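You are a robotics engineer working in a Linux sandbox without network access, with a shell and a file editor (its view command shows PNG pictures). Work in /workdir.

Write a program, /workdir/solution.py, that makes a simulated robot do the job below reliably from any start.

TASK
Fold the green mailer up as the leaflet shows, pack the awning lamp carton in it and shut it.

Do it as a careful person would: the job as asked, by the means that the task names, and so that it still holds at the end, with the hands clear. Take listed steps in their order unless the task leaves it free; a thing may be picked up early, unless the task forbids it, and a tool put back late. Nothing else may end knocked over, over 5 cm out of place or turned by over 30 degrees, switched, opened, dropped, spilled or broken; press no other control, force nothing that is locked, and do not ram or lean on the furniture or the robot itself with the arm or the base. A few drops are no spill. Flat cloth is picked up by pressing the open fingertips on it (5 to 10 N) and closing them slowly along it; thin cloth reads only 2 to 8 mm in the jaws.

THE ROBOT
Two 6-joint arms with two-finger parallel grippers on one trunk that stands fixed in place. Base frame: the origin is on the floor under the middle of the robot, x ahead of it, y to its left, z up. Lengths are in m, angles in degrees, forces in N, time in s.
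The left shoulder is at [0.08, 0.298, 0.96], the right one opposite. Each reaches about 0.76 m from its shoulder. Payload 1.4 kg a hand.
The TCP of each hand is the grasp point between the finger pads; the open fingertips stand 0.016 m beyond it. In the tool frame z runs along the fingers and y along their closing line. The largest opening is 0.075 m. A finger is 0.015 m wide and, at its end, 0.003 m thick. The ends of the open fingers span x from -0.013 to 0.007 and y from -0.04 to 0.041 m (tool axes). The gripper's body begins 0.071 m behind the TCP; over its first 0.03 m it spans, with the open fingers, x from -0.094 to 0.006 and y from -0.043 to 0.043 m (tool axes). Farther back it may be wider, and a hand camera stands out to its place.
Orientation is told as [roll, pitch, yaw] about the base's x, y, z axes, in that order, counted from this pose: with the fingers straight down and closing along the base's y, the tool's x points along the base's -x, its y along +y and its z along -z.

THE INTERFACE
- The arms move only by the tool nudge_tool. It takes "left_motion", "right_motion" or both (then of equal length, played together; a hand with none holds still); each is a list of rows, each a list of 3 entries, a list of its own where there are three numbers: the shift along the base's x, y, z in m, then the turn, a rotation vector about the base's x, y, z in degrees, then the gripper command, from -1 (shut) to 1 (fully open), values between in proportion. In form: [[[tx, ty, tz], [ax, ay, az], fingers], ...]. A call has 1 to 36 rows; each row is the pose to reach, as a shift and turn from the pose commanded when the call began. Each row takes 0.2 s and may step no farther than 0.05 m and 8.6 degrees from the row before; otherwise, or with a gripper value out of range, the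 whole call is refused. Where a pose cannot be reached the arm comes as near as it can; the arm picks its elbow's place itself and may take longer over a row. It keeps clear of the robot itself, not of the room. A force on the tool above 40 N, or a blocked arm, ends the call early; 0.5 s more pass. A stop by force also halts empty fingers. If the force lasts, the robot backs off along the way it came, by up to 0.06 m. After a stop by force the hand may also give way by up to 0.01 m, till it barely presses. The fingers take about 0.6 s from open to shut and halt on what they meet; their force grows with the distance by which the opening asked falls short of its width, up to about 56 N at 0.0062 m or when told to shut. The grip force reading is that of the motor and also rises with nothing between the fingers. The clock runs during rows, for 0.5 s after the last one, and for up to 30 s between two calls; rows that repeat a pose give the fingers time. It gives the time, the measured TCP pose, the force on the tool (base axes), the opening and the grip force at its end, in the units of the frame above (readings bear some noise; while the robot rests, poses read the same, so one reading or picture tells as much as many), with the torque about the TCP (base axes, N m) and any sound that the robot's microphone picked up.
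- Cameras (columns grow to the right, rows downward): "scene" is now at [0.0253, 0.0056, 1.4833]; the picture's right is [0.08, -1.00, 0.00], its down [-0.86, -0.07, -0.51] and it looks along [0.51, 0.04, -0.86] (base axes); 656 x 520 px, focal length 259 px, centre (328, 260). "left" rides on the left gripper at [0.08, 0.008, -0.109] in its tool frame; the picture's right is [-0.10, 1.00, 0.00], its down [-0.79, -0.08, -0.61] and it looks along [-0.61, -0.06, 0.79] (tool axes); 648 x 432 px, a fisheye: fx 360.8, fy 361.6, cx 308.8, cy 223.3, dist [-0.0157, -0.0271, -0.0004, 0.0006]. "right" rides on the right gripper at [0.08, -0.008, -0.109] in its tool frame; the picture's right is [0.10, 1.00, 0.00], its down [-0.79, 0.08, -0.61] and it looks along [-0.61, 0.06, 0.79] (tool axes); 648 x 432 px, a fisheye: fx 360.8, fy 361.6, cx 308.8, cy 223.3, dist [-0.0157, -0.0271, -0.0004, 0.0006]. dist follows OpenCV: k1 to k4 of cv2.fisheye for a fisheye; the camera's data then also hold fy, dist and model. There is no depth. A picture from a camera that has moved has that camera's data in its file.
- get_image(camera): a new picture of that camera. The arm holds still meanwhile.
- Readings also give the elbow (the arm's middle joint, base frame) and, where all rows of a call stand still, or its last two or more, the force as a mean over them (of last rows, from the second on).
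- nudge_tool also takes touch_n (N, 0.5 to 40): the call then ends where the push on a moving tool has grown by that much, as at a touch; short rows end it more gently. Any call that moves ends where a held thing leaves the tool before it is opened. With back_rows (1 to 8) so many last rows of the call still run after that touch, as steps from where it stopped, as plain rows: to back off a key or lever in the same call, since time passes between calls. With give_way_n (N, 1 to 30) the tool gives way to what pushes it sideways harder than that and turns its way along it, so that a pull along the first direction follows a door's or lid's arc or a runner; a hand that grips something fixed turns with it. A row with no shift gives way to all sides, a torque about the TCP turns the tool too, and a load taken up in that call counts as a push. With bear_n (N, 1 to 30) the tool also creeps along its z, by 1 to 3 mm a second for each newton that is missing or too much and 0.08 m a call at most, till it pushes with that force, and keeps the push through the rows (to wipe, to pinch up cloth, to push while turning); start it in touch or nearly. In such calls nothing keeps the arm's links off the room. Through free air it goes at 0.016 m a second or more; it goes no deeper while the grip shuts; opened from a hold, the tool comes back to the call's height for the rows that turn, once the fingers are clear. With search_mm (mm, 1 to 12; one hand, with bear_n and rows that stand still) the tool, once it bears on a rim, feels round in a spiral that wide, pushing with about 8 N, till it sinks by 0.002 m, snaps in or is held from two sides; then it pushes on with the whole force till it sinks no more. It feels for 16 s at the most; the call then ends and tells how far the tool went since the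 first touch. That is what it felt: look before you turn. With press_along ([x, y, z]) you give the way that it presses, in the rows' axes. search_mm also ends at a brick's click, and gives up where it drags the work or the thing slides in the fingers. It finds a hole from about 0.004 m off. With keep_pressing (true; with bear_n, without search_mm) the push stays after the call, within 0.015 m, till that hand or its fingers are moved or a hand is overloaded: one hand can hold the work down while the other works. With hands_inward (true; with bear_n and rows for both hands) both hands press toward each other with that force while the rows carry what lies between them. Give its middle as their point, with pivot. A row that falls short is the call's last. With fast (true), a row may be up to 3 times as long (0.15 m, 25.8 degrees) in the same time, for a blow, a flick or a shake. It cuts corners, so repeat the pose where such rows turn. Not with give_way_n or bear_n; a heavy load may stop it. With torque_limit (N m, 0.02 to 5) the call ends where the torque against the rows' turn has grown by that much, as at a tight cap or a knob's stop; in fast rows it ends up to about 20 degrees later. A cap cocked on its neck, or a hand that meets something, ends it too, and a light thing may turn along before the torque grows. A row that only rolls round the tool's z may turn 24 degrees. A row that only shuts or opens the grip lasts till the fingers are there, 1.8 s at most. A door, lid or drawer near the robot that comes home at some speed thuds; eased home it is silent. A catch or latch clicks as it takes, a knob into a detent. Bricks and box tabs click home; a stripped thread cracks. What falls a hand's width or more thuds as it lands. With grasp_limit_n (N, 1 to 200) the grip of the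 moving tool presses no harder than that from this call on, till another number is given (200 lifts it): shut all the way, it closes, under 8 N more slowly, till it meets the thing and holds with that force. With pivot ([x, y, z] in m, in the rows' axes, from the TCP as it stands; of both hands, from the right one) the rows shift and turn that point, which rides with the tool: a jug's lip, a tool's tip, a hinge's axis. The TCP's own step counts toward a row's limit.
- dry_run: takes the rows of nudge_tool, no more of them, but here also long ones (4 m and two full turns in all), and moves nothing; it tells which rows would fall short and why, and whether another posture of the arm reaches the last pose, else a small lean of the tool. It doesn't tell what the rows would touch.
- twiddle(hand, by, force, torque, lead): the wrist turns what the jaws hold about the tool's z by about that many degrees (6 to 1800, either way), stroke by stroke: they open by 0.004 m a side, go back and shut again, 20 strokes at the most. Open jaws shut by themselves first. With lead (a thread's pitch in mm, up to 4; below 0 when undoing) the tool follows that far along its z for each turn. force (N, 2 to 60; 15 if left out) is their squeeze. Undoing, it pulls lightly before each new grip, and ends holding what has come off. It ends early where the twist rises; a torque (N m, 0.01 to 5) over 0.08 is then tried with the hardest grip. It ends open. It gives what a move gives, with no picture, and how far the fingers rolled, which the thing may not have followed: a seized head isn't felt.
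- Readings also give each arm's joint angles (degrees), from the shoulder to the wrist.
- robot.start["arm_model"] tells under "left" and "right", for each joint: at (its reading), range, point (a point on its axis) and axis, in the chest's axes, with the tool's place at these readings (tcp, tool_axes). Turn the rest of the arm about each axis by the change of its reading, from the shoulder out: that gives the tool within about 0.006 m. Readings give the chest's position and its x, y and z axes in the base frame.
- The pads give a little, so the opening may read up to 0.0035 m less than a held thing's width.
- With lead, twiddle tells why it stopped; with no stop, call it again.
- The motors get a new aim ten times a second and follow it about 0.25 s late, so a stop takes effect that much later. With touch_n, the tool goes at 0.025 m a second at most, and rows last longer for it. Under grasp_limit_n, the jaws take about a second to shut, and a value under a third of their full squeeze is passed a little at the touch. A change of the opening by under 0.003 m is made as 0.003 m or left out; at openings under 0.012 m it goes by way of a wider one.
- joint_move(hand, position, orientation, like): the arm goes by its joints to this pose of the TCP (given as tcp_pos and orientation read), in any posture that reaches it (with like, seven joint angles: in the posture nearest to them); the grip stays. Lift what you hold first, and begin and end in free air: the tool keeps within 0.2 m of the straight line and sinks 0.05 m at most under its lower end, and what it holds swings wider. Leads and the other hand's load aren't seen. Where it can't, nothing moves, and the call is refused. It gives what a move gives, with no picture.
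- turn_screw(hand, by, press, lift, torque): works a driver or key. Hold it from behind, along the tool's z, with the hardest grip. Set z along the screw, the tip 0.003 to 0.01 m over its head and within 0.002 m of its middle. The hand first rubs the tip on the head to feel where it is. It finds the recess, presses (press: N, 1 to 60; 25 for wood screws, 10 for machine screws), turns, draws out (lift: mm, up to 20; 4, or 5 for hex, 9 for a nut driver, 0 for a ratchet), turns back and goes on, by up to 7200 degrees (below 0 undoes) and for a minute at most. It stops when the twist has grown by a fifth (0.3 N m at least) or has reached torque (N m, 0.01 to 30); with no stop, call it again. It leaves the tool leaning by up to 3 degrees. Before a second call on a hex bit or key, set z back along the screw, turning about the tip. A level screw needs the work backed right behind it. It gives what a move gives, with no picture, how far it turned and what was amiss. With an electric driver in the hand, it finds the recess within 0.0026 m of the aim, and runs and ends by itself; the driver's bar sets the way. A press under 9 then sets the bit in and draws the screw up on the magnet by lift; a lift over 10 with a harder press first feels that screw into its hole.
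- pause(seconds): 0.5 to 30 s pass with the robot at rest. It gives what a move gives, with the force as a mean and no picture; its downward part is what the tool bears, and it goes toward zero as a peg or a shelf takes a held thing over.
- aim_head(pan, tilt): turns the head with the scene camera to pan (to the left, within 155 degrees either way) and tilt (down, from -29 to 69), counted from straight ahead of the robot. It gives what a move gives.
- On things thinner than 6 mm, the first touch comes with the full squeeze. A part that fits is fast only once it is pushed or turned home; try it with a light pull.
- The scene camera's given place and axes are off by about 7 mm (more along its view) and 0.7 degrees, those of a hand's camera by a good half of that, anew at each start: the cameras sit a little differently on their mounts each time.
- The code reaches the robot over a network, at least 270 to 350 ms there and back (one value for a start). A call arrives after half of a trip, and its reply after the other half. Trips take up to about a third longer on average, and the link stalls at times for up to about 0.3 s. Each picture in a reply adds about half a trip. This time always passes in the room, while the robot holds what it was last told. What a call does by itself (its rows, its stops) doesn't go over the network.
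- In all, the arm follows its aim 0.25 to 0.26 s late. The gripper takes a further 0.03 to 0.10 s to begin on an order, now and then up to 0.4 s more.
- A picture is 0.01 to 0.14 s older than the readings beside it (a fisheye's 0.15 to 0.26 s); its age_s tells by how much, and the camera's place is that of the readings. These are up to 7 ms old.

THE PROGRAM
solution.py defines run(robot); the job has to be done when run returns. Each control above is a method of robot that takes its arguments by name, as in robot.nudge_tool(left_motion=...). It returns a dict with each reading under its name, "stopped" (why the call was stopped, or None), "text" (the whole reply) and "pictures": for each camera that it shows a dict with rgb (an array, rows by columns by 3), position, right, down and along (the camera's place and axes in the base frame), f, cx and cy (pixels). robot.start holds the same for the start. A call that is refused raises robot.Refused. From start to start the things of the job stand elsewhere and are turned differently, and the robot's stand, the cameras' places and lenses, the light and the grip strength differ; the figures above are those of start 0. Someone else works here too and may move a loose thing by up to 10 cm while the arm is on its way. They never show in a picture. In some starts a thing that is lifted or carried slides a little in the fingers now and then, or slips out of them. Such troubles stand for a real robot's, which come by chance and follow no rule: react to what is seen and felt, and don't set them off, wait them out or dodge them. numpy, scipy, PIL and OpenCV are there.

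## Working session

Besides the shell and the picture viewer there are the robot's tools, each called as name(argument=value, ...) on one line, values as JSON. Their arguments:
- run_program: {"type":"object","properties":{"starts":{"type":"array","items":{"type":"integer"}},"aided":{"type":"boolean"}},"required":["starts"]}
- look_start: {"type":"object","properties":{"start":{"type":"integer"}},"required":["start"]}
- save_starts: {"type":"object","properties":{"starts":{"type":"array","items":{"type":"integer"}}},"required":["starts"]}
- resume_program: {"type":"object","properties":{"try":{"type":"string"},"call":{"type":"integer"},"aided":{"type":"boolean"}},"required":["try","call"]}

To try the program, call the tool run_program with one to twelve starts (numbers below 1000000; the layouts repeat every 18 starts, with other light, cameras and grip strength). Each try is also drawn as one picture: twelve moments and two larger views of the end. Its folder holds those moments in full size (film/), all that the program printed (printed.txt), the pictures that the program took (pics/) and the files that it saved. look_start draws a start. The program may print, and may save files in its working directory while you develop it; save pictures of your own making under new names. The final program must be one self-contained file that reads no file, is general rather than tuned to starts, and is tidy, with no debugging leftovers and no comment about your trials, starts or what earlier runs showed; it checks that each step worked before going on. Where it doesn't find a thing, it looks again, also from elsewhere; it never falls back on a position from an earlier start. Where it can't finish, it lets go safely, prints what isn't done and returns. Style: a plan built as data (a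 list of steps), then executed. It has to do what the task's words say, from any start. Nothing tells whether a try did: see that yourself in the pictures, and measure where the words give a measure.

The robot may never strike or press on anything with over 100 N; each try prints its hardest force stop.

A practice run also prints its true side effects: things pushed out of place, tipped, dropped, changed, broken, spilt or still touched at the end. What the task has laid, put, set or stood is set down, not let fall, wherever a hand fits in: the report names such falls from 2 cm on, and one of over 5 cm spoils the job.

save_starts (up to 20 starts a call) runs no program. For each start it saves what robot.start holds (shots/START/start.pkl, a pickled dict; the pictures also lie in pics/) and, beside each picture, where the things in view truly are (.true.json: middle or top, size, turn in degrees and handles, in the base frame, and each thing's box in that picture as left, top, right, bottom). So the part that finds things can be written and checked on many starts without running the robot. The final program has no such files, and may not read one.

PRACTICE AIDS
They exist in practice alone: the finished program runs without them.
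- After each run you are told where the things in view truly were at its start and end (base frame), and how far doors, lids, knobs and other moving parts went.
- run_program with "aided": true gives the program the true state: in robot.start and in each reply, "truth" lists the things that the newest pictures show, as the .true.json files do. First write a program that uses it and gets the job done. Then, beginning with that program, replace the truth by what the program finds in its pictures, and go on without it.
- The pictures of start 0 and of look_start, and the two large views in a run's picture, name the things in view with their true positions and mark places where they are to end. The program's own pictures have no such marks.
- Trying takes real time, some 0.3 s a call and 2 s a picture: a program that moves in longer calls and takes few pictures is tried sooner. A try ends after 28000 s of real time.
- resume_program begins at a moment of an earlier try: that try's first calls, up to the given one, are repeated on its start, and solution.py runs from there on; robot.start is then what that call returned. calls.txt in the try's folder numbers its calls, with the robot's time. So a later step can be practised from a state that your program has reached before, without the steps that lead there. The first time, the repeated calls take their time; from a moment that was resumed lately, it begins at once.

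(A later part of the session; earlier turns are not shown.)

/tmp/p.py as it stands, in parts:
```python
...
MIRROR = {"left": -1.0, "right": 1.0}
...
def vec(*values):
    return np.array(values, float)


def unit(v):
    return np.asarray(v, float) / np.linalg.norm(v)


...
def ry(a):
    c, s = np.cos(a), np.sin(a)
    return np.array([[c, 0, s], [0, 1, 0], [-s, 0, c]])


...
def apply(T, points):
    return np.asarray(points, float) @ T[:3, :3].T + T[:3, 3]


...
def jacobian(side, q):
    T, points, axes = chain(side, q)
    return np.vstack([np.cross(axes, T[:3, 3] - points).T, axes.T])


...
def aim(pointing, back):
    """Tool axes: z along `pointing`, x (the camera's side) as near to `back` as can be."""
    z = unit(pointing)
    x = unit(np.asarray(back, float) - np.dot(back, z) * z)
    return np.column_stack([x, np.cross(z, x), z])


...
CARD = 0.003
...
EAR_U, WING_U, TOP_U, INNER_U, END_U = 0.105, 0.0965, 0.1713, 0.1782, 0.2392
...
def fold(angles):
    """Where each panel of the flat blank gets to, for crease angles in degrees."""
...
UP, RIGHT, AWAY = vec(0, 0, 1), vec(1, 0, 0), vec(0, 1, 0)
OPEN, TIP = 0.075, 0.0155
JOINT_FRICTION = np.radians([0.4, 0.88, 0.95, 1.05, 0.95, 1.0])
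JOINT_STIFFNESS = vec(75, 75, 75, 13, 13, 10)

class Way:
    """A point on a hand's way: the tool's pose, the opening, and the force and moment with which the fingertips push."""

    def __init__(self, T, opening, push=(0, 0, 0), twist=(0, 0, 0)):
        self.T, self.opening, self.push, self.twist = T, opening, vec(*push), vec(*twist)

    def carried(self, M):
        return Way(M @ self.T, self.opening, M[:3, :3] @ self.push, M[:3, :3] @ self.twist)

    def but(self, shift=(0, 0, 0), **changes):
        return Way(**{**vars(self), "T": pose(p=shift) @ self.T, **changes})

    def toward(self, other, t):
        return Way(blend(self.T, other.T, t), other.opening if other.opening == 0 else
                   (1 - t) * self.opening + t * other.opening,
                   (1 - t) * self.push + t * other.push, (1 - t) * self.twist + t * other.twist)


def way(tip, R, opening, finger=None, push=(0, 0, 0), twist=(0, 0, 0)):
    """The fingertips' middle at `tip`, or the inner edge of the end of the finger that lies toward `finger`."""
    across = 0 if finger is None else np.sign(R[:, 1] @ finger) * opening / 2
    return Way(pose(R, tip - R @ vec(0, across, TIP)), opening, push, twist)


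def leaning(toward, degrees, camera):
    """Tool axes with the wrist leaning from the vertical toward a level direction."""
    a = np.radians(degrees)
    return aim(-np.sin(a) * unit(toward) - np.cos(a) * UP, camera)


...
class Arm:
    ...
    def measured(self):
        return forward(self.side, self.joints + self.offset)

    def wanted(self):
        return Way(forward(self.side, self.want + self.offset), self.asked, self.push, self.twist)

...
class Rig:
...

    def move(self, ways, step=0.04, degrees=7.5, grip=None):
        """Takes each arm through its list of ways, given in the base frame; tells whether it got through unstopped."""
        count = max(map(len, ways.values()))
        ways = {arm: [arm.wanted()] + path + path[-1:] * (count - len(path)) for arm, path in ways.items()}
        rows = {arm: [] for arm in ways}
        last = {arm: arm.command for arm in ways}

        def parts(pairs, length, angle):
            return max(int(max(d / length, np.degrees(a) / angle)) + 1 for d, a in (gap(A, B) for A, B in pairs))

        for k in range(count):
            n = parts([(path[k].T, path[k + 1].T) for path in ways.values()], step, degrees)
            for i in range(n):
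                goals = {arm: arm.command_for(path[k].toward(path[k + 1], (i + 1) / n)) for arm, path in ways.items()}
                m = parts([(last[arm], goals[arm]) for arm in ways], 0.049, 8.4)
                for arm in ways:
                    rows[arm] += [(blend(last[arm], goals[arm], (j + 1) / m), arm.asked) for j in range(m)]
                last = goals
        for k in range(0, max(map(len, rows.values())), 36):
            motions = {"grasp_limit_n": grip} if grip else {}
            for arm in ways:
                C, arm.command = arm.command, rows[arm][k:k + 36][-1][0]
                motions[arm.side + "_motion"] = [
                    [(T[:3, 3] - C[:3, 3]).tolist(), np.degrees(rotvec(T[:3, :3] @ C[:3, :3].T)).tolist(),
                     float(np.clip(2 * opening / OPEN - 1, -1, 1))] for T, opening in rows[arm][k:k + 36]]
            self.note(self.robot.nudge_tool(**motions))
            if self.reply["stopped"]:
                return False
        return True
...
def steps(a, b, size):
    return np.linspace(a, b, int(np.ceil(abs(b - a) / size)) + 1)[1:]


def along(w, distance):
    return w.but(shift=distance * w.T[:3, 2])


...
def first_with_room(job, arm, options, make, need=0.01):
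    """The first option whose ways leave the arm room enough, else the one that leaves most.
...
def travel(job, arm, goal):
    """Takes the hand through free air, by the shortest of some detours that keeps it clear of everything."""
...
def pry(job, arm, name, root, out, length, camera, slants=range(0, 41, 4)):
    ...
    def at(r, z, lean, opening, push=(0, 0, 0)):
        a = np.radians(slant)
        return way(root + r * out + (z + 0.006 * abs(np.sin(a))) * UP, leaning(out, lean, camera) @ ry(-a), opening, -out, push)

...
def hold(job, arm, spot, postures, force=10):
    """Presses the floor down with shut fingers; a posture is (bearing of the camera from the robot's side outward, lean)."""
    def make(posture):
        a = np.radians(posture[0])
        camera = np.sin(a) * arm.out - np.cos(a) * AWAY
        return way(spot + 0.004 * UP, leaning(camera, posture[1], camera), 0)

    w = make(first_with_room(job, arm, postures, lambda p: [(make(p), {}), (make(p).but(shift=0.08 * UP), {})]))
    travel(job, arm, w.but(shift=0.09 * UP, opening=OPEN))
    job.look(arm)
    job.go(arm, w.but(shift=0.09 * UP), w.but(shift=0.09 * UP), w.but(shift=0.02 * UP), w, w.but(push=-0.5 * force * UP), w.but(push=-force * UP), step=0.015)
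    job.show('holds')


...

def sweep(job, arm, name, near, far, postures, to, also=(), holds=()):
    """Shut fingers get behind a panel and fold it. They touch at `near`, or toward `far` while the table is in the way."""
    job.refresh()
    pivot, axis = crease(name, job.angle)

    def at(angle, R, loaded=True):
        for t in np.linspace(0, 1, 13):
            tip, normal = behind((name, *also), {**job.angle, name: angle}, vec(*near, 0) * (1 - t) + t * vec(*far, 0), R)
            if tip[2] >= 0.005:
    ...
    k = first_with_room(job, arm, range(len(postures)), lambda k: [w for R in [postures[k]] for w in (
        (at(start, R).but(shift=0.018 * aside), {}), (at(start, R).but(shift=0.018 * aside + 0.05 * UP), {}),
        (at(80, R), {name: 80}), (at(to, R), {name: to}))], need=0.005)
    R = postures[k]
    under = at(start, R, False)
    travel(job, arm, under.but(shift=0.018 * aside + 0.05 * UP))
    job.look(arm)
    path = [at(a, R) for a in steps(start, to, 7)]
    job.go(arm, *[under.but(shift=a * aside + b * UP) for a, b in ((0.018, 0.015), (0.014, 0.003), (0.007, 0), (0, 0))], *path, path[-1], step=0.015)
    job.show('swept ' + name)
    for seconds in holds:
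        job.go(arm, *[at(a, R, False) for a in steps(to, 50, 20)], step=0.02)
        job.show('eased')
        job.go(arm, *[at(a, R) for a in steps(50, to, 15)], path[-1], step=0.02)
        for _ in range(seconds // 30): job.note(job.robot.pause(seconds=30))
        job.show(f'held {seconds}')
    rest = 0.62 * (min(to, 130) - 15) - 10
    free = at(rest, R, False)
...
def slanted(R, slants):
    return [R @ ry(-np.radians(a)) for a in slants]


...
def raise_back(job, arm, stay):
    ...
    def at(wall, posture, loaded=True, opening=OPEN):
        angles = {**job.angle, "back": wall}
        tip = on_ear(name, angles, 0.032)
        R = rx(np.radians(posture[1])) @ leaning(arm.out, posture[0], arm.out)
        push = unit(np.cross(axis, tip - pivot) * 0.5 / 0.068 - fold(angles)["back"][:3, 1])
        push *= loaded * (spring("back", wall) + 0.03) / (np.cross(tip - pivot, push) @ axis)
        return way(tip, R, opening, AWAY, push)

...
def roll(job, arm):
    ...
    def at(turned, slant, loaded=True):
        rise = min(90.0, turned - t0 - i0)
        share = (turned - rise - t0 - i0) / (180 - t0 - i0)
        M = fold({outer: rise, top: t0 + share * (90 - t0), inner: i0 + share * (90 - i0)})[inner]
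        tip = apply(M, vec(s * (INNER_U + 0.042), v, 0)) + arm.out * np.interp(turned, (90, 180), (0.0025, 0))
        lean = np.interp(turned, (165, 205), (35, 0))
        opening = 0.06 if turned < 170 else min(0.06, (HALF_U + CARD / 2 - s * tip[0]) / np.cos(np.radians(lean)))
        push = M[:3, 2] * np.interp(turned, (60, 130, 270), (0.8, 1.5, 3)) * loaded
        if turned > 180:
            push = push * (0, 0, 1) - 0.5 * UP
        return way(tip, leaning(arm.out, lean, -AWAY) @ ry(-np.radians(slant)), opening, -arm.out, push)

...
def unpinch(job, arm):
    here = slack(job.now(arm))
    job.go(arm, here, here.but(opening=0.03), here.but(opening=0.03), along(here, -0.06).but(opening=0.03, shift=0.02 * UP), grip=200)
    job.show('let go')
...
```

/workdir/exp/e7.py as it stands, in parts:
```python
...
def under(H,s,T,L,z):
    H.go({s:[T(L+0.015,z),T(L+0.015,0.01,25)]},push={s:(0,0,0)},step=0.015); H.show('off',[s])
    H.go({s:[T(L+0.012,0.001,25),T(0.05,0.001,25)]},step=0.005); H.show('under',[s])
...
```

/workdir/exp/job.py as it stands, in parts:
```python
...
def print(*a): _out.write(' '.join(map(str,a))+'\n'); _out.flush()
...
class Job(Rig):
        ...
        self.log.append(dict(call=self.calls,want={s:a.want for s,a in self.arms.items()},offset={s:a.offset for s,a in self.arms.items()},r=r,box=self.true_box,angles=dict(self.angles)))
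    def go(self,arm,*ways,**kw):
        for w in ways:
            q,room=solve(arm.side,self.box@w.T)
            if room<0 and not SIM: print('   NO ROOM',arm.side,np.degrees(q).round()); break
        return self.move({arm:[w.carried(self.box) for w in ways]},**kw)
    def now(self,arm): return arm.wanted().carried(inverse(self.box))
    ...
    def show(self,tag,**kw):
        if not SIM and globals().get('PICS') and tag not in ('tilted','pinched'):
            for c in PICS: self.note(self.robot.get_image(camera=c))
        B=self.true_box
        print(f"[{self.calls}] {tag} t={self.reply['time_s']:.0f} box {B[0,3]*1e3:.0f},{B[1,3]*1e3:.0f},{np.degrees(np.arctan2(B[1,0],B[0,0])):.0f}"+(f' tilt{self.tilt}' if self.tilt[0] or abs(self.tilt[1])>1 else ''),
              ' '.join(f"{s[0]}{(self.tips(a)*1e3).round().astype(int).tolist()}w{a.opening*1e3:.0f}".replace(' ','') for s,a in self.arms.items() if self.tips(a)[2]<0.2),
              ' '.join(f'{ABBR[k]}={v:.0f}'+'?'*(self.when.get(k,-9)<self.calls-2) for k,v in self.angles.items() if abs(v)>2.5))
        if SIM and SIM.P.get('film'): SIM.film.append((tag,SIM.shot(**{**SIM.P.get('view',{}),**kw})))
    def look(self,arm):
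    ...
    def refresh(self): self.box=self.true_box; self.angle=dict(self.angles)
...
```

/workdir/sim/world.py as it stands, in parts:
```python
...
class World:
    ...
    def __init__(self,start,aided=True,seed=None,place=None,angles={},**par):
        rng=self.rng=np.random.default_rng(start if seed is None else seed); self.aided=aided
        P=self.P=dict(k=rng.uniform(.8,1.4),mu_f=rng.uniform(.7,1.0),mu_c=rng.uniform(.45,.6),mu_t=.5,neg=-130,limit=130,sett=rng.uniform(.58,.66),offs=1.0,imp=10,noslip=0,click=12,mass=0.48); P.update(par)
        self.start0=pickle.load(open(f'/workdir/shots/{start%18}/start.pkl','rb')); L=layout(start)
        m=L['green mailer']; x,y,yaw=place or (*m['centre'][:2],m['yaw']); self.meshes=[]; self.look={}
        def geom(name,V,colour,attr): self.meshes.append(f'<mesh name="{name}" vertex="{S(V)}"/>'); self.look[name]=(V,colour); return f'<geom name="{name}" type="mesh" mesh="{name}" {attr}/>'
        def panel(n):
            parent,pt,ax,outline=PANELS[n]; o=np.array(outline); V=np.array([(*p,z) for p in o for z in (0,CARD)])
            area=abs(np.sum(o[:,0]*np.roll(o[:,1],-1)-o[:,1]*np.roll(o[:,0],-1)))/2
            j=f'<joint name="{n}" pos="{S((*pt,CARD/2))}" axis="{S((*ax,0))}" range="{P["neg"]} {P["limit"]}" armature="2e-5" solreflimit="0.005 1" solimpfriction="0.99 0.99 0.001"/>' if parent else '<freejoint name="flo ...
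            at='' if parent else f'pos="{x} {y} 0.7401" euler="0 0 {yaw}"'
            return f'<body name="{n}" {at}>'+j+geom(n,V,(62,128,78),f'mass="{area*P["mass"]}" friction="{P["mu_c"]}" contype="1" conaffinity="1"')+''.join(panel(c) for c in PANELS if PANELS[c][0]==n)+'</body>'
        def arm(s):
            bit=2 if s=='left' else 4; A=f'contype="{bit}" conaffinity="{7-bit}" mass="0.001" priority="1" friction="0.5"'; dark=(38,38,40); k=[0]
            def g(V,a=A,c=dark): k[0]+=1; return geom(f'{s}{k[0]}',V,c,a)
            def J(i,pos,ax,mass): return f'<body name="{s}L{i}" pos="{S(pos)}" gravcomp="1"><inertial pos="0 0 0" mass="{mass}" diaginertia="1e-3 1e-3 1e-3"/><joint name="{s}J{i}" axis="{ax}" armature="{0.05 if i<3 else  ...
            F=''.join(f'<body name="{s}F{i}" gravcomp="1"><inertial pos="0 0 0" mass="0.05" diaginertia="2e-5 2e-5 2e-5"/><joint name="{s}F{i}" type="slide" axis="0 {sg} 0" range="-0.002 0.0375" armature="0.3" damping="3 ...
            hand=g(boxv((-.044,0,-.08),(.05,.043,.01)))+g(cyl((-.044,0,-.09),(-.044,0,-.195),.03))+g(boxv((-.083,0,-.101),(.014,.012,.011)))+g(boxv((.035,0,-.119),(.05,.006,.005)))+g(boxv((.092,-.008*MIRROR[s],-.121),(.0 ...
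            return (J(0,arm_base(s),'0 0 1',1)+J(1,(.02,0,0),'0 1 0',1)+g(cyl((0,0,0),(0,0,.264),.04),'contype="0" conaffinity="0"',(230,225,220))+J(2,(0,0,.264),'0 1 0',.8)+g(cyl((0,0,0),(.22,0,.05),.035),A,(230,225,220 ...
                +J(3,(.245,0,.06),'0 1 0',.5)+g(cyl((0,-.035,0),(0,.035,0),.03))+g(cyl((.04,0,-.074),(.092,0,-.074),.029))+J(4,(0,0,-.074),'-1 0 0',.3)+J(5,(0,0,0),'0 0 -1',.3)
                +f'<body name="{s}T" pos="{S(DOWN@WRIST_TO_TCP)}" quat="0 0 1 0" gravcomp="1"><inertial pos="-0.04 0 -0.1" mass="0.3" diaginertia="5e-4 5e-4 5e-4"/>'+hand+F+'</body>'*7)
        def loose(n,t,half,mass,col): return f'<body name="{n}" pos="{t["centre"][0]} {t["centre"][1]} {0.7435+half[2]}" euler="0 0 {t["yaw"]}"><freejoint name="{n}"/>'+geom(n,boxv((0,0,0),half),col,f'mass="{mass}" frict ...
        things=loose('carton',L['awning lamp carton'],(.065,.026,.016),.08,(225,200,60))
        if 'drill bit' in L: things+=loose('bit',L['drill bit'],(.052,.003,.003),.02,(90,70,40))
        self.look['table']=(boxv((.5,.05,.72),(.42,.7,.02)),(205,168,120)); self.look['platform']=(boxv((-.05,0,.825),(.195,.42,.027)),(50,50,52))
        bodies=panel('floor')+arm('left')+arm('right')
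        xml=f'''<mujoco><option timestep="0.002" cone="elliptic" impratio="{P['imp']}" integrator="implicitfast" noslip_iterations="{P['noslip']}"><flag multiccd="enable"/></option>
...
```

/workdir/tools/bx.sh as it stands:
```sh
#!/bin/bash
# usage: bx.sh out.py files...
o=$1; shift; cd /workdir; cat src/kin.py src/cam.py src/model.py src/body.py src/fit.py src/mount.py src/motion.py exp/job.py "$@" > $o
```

View /workdir/out/m.png

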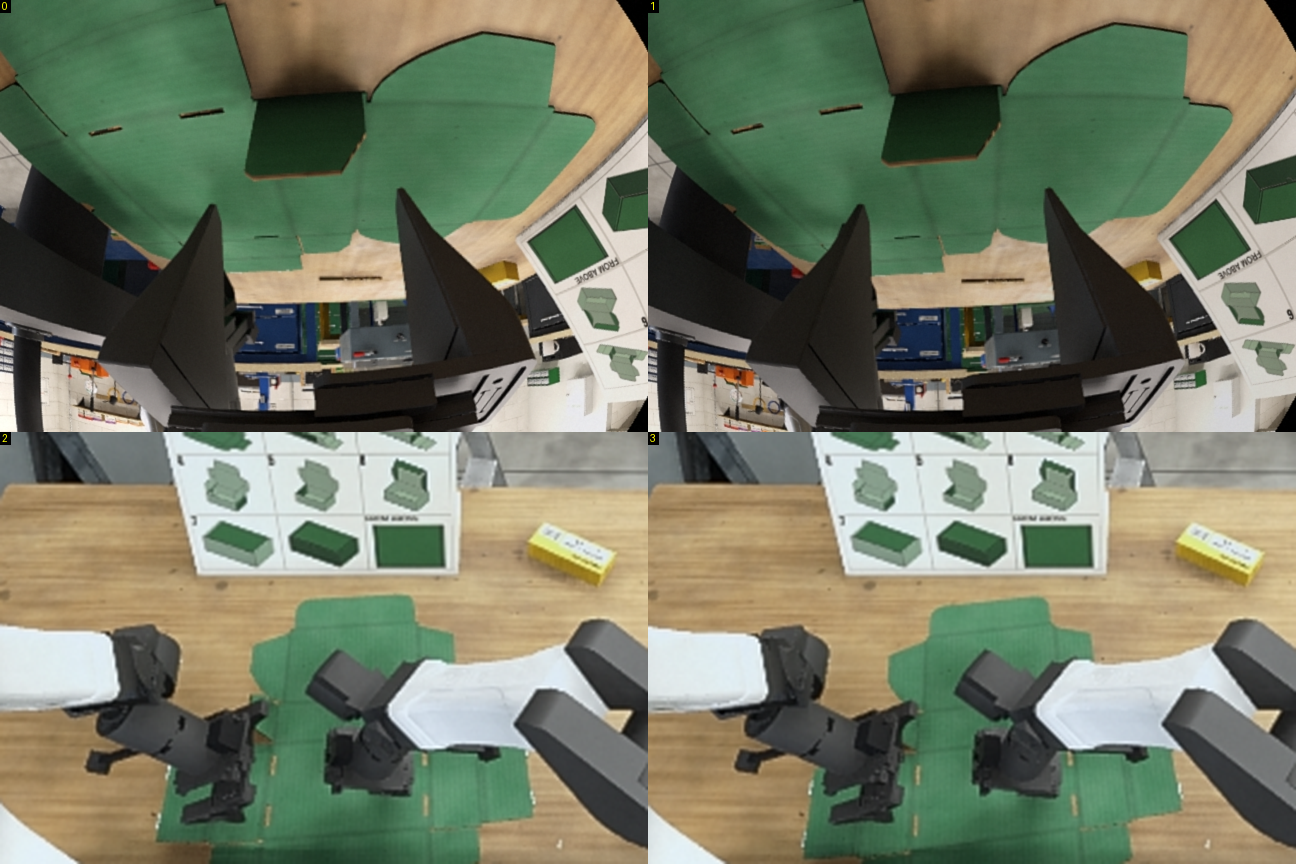

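```bash
cd /workdir
python3 - <<'E'
s=open('src/motion.py').read()
s=s.replace('''    """A point on a hand's way: the tool's pose, the opening, and the force and moment with which the fingertips push."""

    def __init__(self, T, opening, push=(0, 0, 0), twist=(0, 0, 0)):
        self.T, self.opening, self.push, self.twist = T, opening, vec(*push), vec(*twist)

    def carried(self, M):
        return Way(M @ self.T, self.opening, M[:3, :3] @ self.push, M[:3, :3] @ self.twist)
''','''    """A point on a hand's way: the tool's pose, the opening, the force and moment with which the fingertips push,
    and the longest row by which it is approached."""

    def __init__(self, T, opening, push=(0, 0, 0), twist=(0, 0, 0), pace=FAST):
        self.T, self.opening, self.push, self.twist, self.pace = T, opening, vec(*push), vec(*twist), pace

    def carried(self, M):
        return self.but(T=M @ self.T, push=M[:3, :3] @ self.push, twist=M[:3, :3] @ self.twist)
''')
s=s.replace("OPEN, TIP = 0.075, 0.0155\n","OPEN, TIP = 0.075, 0.0155\nFAST, STEADY, GENTLE = 0.047, 0.015, 0.004\n")
s=s.replace("def way(tip, R, opening, finger=None, push=(0, 0, 0), twist=(0, 0, 0)):","def way(tip, R, opening, finger=None, **more):")
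s=s.replace("opening, push, twist)\n\n\ndef leaning","opening, **more)\n\n\ndef leaning")
s=s.replace("def move(self, ways, step=0.04, degrees=7.5, grip=None):","def move(self, ways, grip=None):")
s=s.replace("""            n = parts([(path[k].T, path[k + 1].T) for path in ways.values()], step, degrees)
""","""            n = parts([(path[k].T, path[k + 1].T) for path in ways.values()], min(p[k + 1].pace for p in ways.values()), 8)
""")
open('src/motion.py','w').write(s)
s=open('exp/job.py').read()
s=s.replace("""    def go(self,arm,*ways,**kw):
""","""    def go(self,arm,*ways,step=FAST,degrees=0,**kw):
        ways=[w.but(pace=min(w.pace,step)) for w in ways]
""")
open('exp/job.py','w').write(s)
s=open('exp/steps.py').read()
s=s.replace("leaning(out, lean, camera) @ ry(-a), opening, -out, push)","leaning(out, lean, camera) @ ry(-a), opening, -out, push=push)")
s=s.replace("return way(tip, R, opening, AWAY, push)","return way(tip, R, opening, AWAY, push=push)").replace("opening, -arm.out, push)","opening, -arm.out, push=push)")
s=s.replace("w.but(shift=0.02 * UP), w, w.but(push=-0.5 * force * UP), w.but(push=-force * UP), step=0.015)","w.but(shift=0.016 * UP, pace=0.025), w.but(pace=GENTLE), *[w.but(push=-f * force * UP) for f in (0.1, 0.3, 0.6, 1)])")
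s=s.replace("""    job.go(arm, *[under.but(shift=a * aside + b * UP) for a, b in ((0.018, 0.015), (0.014, 0.003), (0.007, 0), (0, 0))], *path, path[-1], step=0.015)
""","""    approach = [under.but(shift=a * aside + b * UP, pace=c) for a, b, c in ((0.018, 0.015, STEADY), (0.013, 0.003, GENTLE), (0, 0, 0.006))]
    job.go(arm, *approach, *path, path[-1], step=0.015)
    job.show('sweep ' + name)
    settle(job, arm)
""")
s=s.replace("def sweep(job,","""def settle(job, arm, most=8):
    \"\"\"Pushes harder or softer, by as much as the hand has stopped short of its way or gone beyond it.\"\"\"
    here = job.now(arm)
    direction = job.box[:3, :3] @ unit(here.push)
    J = jacobian(arm.side, arm.joints + arm.offset)[:3]
    short = (arm.wanted().T - arm.measured())[:3, 3] @ direction
    more = np.clip(short / (direction @ (J / JOINT_STIFFNESS) @ J.T @ direction), 0, most)
    print('   settle', round(short * 1000, 1), 'mm', np.linalg.norm(here.push).round(1), '+', more.round(1), 'N')
    if short > 0.002:
        job.go(arm, *[here.but(push=here.push + t * more * unit(here.push)) for t in (0.5, 1, 1)])


def sweep(job,""")
s+='''

def wing_hold(name, angles, slant, opening):
    """A hand about a lid wing, its fingers pointing at the lid and slanting toward the lid's far end."""
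    M, s = fold(angles)[name], MIRROR[name.split()[0]]
    R = M[:3, :3] @ aim(vec(-s, 0, 0), -AWAY) @ ry(-np.radians(slant))
    return way(apply(M, vec(s * (WING_U + 0.016), 0.203, CARD / 2)), R, opening)


def crank(job, arm, to, rise=45):
    """Pinches a lid wing and folds the back wall by it, with the lid for a connecting rod."""
    job.refresh()
    name, start = arm.side + " wing", dict(job.angle)

    def angles(wall):
        t = min(1, (wall - start["back"]) / 70)
        lid = (start["back"] + start["lid"]) * (1 - t) + rise * t * (2 - t)
        return {**start, "back": wall, "lid": min(lid - wall, start["lid"]), name: start[name] + t * (90 - start[name])}

    slant = first_with_room(job, arm, range(-12, 31, 4), lambda g: [(along(wing_hold(name, start, g, 0.04), -0.07), {}), *[
        (wing_hold(name, angles(a), g, 0.04), angles(a)) for a in (start["back"], 90, to)]], need=0.005)
    around = wing_hold(name, start, slant, 0.036)
    travel(job, arm, along(around, -0.07))
    job.look(arm)
    held = around.but(opening=0)
    job.go(arm, along(around, -0.04), around, held, held, held, step=STEADY, grip=200)
    job.show('pinched')
    last = start["back"]
    for stage in (45, 90, 130, to):
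        path = [wing_hold(name, angles(a), slant, 0).but(push=vec(0, -0.5, -0.87) * 7 * np.clip((a - 30) / 90, 0, 1)) for a in steps(last, stage, 6)]
        job.go(arm, *path, path[-1], step=STEADY)
        job.show(f'cranked {stage}')
        last = stage
    settle(job, arm)
    job.show('settled')
    job.go(arm, *[wing_hold(name, angles(a), slant, 0) for a in steps(to, 0.59 * (to - 15), 12)], step=STEADY)
    job.show('eased')
    unpinch(job, arm)
'''
open('exp/steps.py','w').write(s)
s=open('sim/world.py').read()
s=s.replace("limit=130,sett=rng.uniform(.58,.66)","limit=175,sett=rng.uniform(.56,.6)")
open('sim/world.py','w').write(s)
E
cat > exp/x2.py <<'E'
PICS=('scene',)
def main(job):
    L=job.arms['left']; R=job.arms['right']; o=L.out; m=-1; across=[(b,l) for l in (25,35,45) for b in (90,70,50,30)]
    def do(*ks):
        for f,*args in ks: print('==',f.__name__,args[0].side); f(job,*args)
    do((park,R),(pry,L,'left wing',o*WING_U+0.205*AWAY,o,0.0542,-AWAY),
       (hold,R,-0.03*o+0.05*AWAY,across),
       (sweep,L,'left wing',(m*0.135,0.205),(m*0.150,0.205),slanted(leaning(o,40,-AWAY),range(0,41,4)),168),(let_go,R),
       (hold,R,-0.04*o-0.025*AWAY,[(b,l) for l in (35,45) for b in (90,70,50)]),
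       (crank,L,165),(let_go,R))
E
tools/bx.sh /tmp/p.py exp/steps.py exp/x2.py; python3 sim/run.py /tmp/p.py 13 keep=12 "view=dict(eye=(-.6,-.1,.3),at=(0,.08,.06))"| cut -c1-200
```

```text
== park right
== pry left
   option 1 of 11 0.038
[8] tilted t=14 box 306,182,-85 l[-118,201,21]w50 LW=41
[9] pried left wing t=16 box 305,179,-86 l[-138,204,77]w75 LW=15
== hold right
[12] holds t=25 box 305,179,-86 l[-138,204,77]w75 r[31,49,6]w0 LW=16
== sweep left
[15] sweep left wing t=36 box 305,178,-87 l[-63,206,17]w0 r[31,49,6]w0 LW=159
   settle 5.0 mm 4.4 + 1.5 N
[16] swept left wing t=38 box 305,178,-87 l[-62,206,14]w0 r[30,49,6]w0 LW=164
[17] left t=41 box 305,178,-87 l[-151,224,117]w0 r[30,49,6]w0 LW=86
== let_go right
== hold right
[21] holds t=49 box 305,179,-87 l[-151,224,117]w0 r[40,-25,7]w0 LW=85
== crank left
   option 2 of 11 0.011
   travel spare 0.0 [np.float64(0.001), np.float64(0.022)]
[24] pinched t=55 box 305,178,-87 l[-98,203,20]w2 r[40,-25,7]w0 LW=85
[25] cranked 45 t=58 box 305,179,-87 l[-97,161,100]w2 r[40,-25,7]w0 back=37 lid=3 LW=89
[26] cranked 90 t=61 box 300,180,-84 l[-96,123,126]w2 r[40,-25,7]w0 back=64 lid=-13 LW=91
   TEXT 27 stopped in row 6 (left hand): force 12 N, lag 0.081
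[27] cranked 130 t=63 box 296,182,-83 tilt(1, 2) l[-95,113,132]w2 r[39,-24,9]w0 back=62 LW=90
   TEXT 28 out of reach, approached as far as the arm can: row 5 (left: the arm would meet the robot's body) 
[28] cranked 165 t=66 box 195,163,-86 tilt(15, 17) l[-98,143,81]w2 r[27,80,10]w0 back=25 lid=46 LW=88
   settle -3.6 mm 7.0 + 0.0 N
[28] settled t=66 box 195,163,-86 tilt(15, 17) l[-98,143,81]w2 r[27,80,10]w0 back=25 lid=46 LW=88
[29] eased t=68 box 295,171,-87 tilt(3, 4) l[-97,115,121]w2 r[28,-19,10]w0 front=3 back=37 lid=26 LW=88
[30] let go t=70 box 296,171,-87 l[-98,80,190]w30 r[28,-20,10]w0 back=26 lid=16 LW=86
== let_go right

sim 72 real 9 {'k': 1.32, 'mu_f': 0.96, 'mu_c': 0.57, 'sett': 0.57}
```

View /workdir/out/film.png

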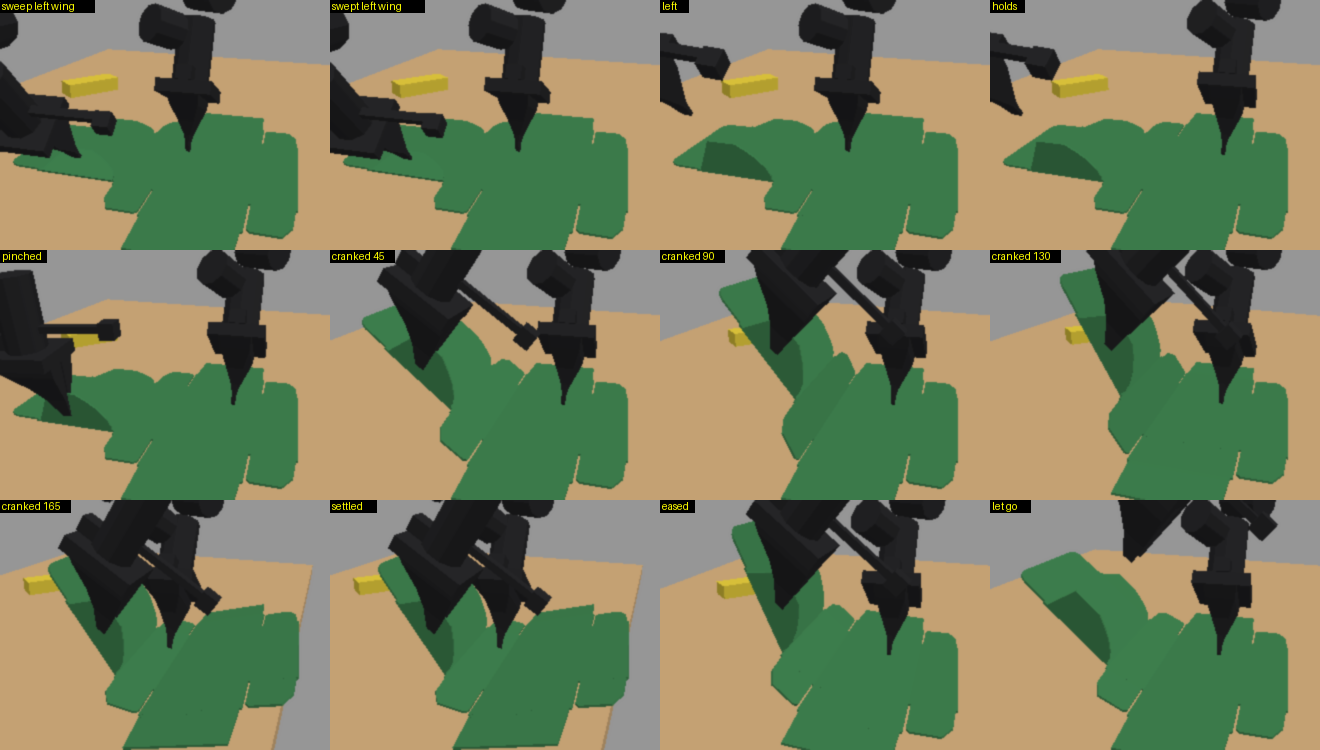

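```bash
cd /workdir && ls -la . src exp tools sim && wc -l src/*.py exp/*.py sim/*.py
```

```text
.:
total 100
drwxr-xr-x 11 agent agent  4096 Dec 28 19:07 .
drwxr-xr-x 22 root  root   4096 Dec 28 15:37 ..
drwxr-xr-x  2 agent agent  4096 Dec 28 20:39 exp
drwxr-xr-x  2 agent agent  4096 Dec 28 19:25 out
drwxr-xr-x  2 agent agent  4096 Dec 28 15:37 pics
drwxr-xr-x 49 agent agent  4096 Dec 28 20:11 runs
drwxr-xr-x 30 agent agent  4096 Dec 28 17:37 shots
drwxr-xr-x  2 agent agent  4096 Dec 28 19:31 sim
-rw-r--r--  1 agent agent 52872 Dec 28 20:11 solution.py
drwxr-xr-x  2 agent agent  4096 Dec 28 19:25 src
drwxr-xr-x  3 agent agent  4096 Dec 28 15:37 start0
drwxr-xr-x  2 agent agent  4096 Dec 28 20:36 tools

exp:
total 104
drwxr-xr-x  2 agent agent  4096 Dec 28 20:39 .
drwxr-xr-x 11 agent agent  4096 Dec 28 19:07 ..
-rw-r--r--  1 agent agent  1818 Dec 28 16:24 basic.py
-rw-r--r--  1 agent agent  1615 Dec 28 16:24 e1.py
-rw-r--r--  1 agent agent  1702 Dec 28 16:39 e2.py
-rw-r--r--  1 agent agent  2066 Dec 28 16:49 e3.py
-rw-r--r--  1 agent agent  2111 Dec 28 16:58 e4.py
-rw-r--r--  1 agent agent  3585 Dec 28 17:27 e5.py
-rw-r--r--  1 agent agent  2465 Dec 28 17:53 e6.py
-rw-r--r--  1 agent agent  4079 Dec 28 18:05 e7.py
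-rw-r--r--  1 agent agent  2646 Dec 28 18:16 e8.py
-rw-r--r--  1 agent agent  2480 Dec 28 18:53 e9.py
-rw-r--r--  1 agent agent   135 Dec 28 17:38 fs.py
-rw-r--r--  1 agent agent  7470 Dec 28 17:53 hands.py
-rw-r--r--  1 agent agent  5637 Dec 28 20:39 job.py
-rw-r--r--  1 agent agent  1796 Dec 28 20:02 m1.py
-rw-r--r--  1 agent agent   163 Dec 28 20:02 r1.py
-rw-r--r--  1 agent agent 19916 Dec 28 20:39 steps.py
-rw-r--r--  1 agent agent  1122 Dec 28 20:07 x1.py
-rw-r--r--  1 agent agent   591 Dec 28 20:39 x2.py

sim:
total 32
drwxr-xr-x  2 agent agent  4096 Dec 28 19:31 .
drwxr-xr-x 11 agent agent  4096 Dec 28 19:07 ..
-rw-r--r--  1 agent agent   958 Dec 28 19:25 run.py
-rw-r--r--  1 agent agent 18387 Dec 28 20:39 world.py

src:
total 48
drwxr-xr-x  2 agent agent 4096 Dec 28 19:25 .
drwxr-xr-x 11 agent agent 4096 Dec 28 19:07 ..
-rw-r--r--  1 agent agent 2308 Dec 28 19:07 body.py
-rw-r--r--  1 agent agent 1777 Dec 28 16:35 cam.py
-rw-r--r--  1 agent agent 6956 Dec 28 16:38 fit.py
-rw-r--r--  1 agent agent 4158 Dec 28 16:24 kin.py
-rw-r--r--  1 agent agent 3403 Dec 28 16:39 model.py
-rw-r--r--  1 agent agent 5614 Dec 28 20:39 motion.py
-rw-r--r--  1 agent agent 2855 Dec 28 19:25 mount.py

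tools:
total 68
drwxr-xr-x  2 agent agent 4096 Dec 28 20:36 .
drwxr-xr-x 11 agent agent 4096 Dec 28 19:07 ..
-rwxr-xr-x  1 agent agent  111 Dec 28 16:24 build.sh
-rwxr-xr-x  1 agent agent  179 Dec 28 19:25 bx.sh
-rw-r--r--  1 agent agent 1502 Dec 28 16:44 dev.py
-rw-r--r--  1 agent agent 1337 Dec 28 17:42 fake.py
-rwxr-xr-x  1 agent agent  180 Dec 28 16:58 lg.sh
-rw-r--r--  1 agent agent  804 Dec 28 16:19 mont.py
-rw-r--r--  1 agent agent 3068 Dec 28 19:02 t_clear.py
-rw-r--r--  1 agent agent  897 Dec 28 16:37 t_col.py
-rw-r--r--  1 agent agent 1143 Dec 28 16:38 t_fit.py
-rw-r--r--  1 agent agent  865 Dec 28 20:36 t_force.py
-rw-r--r--  1 agent agent  850 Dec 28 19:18 t_layouts.py
-rw-r--r--  1 agent agent  469 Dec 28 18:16 t_lean.py
-rw-r--r--  1 agent agent 1054 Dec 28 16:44 t_mount.py
-rw-r--r--  1 agent agent 1126 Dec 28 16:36 t_outline.py
-rw-r--r--  1 agent agent  748 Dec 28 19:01 t_probe.py
    36 src/body.py
    35 src/cam.py
   128 src/fit.py
   133 src/kin.py
    67 src/model.py
   125 src/motion.py
    48 src/mount.py
    33 exp/basic.py
    34 exp/e1.py
    27 exp/e2.py
    31 exp/e3.py
    33 exp/e4.py
    48 exp/e5.py
    39 exp/e6.py
    61 exp/e7.py
    44 exp/e8.py
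    31 exp/e9.py
     1 exp/fs.py
   113 exp/hands.py
    74 exp/job.py
    25 exp/m1.py
     4 exp/r1.py
   410 exp/steps.py
    21 exp/x1.py
    10 exp/x2.py
    13 sim/run.py
   179 sim/world.py
  1803 total
```

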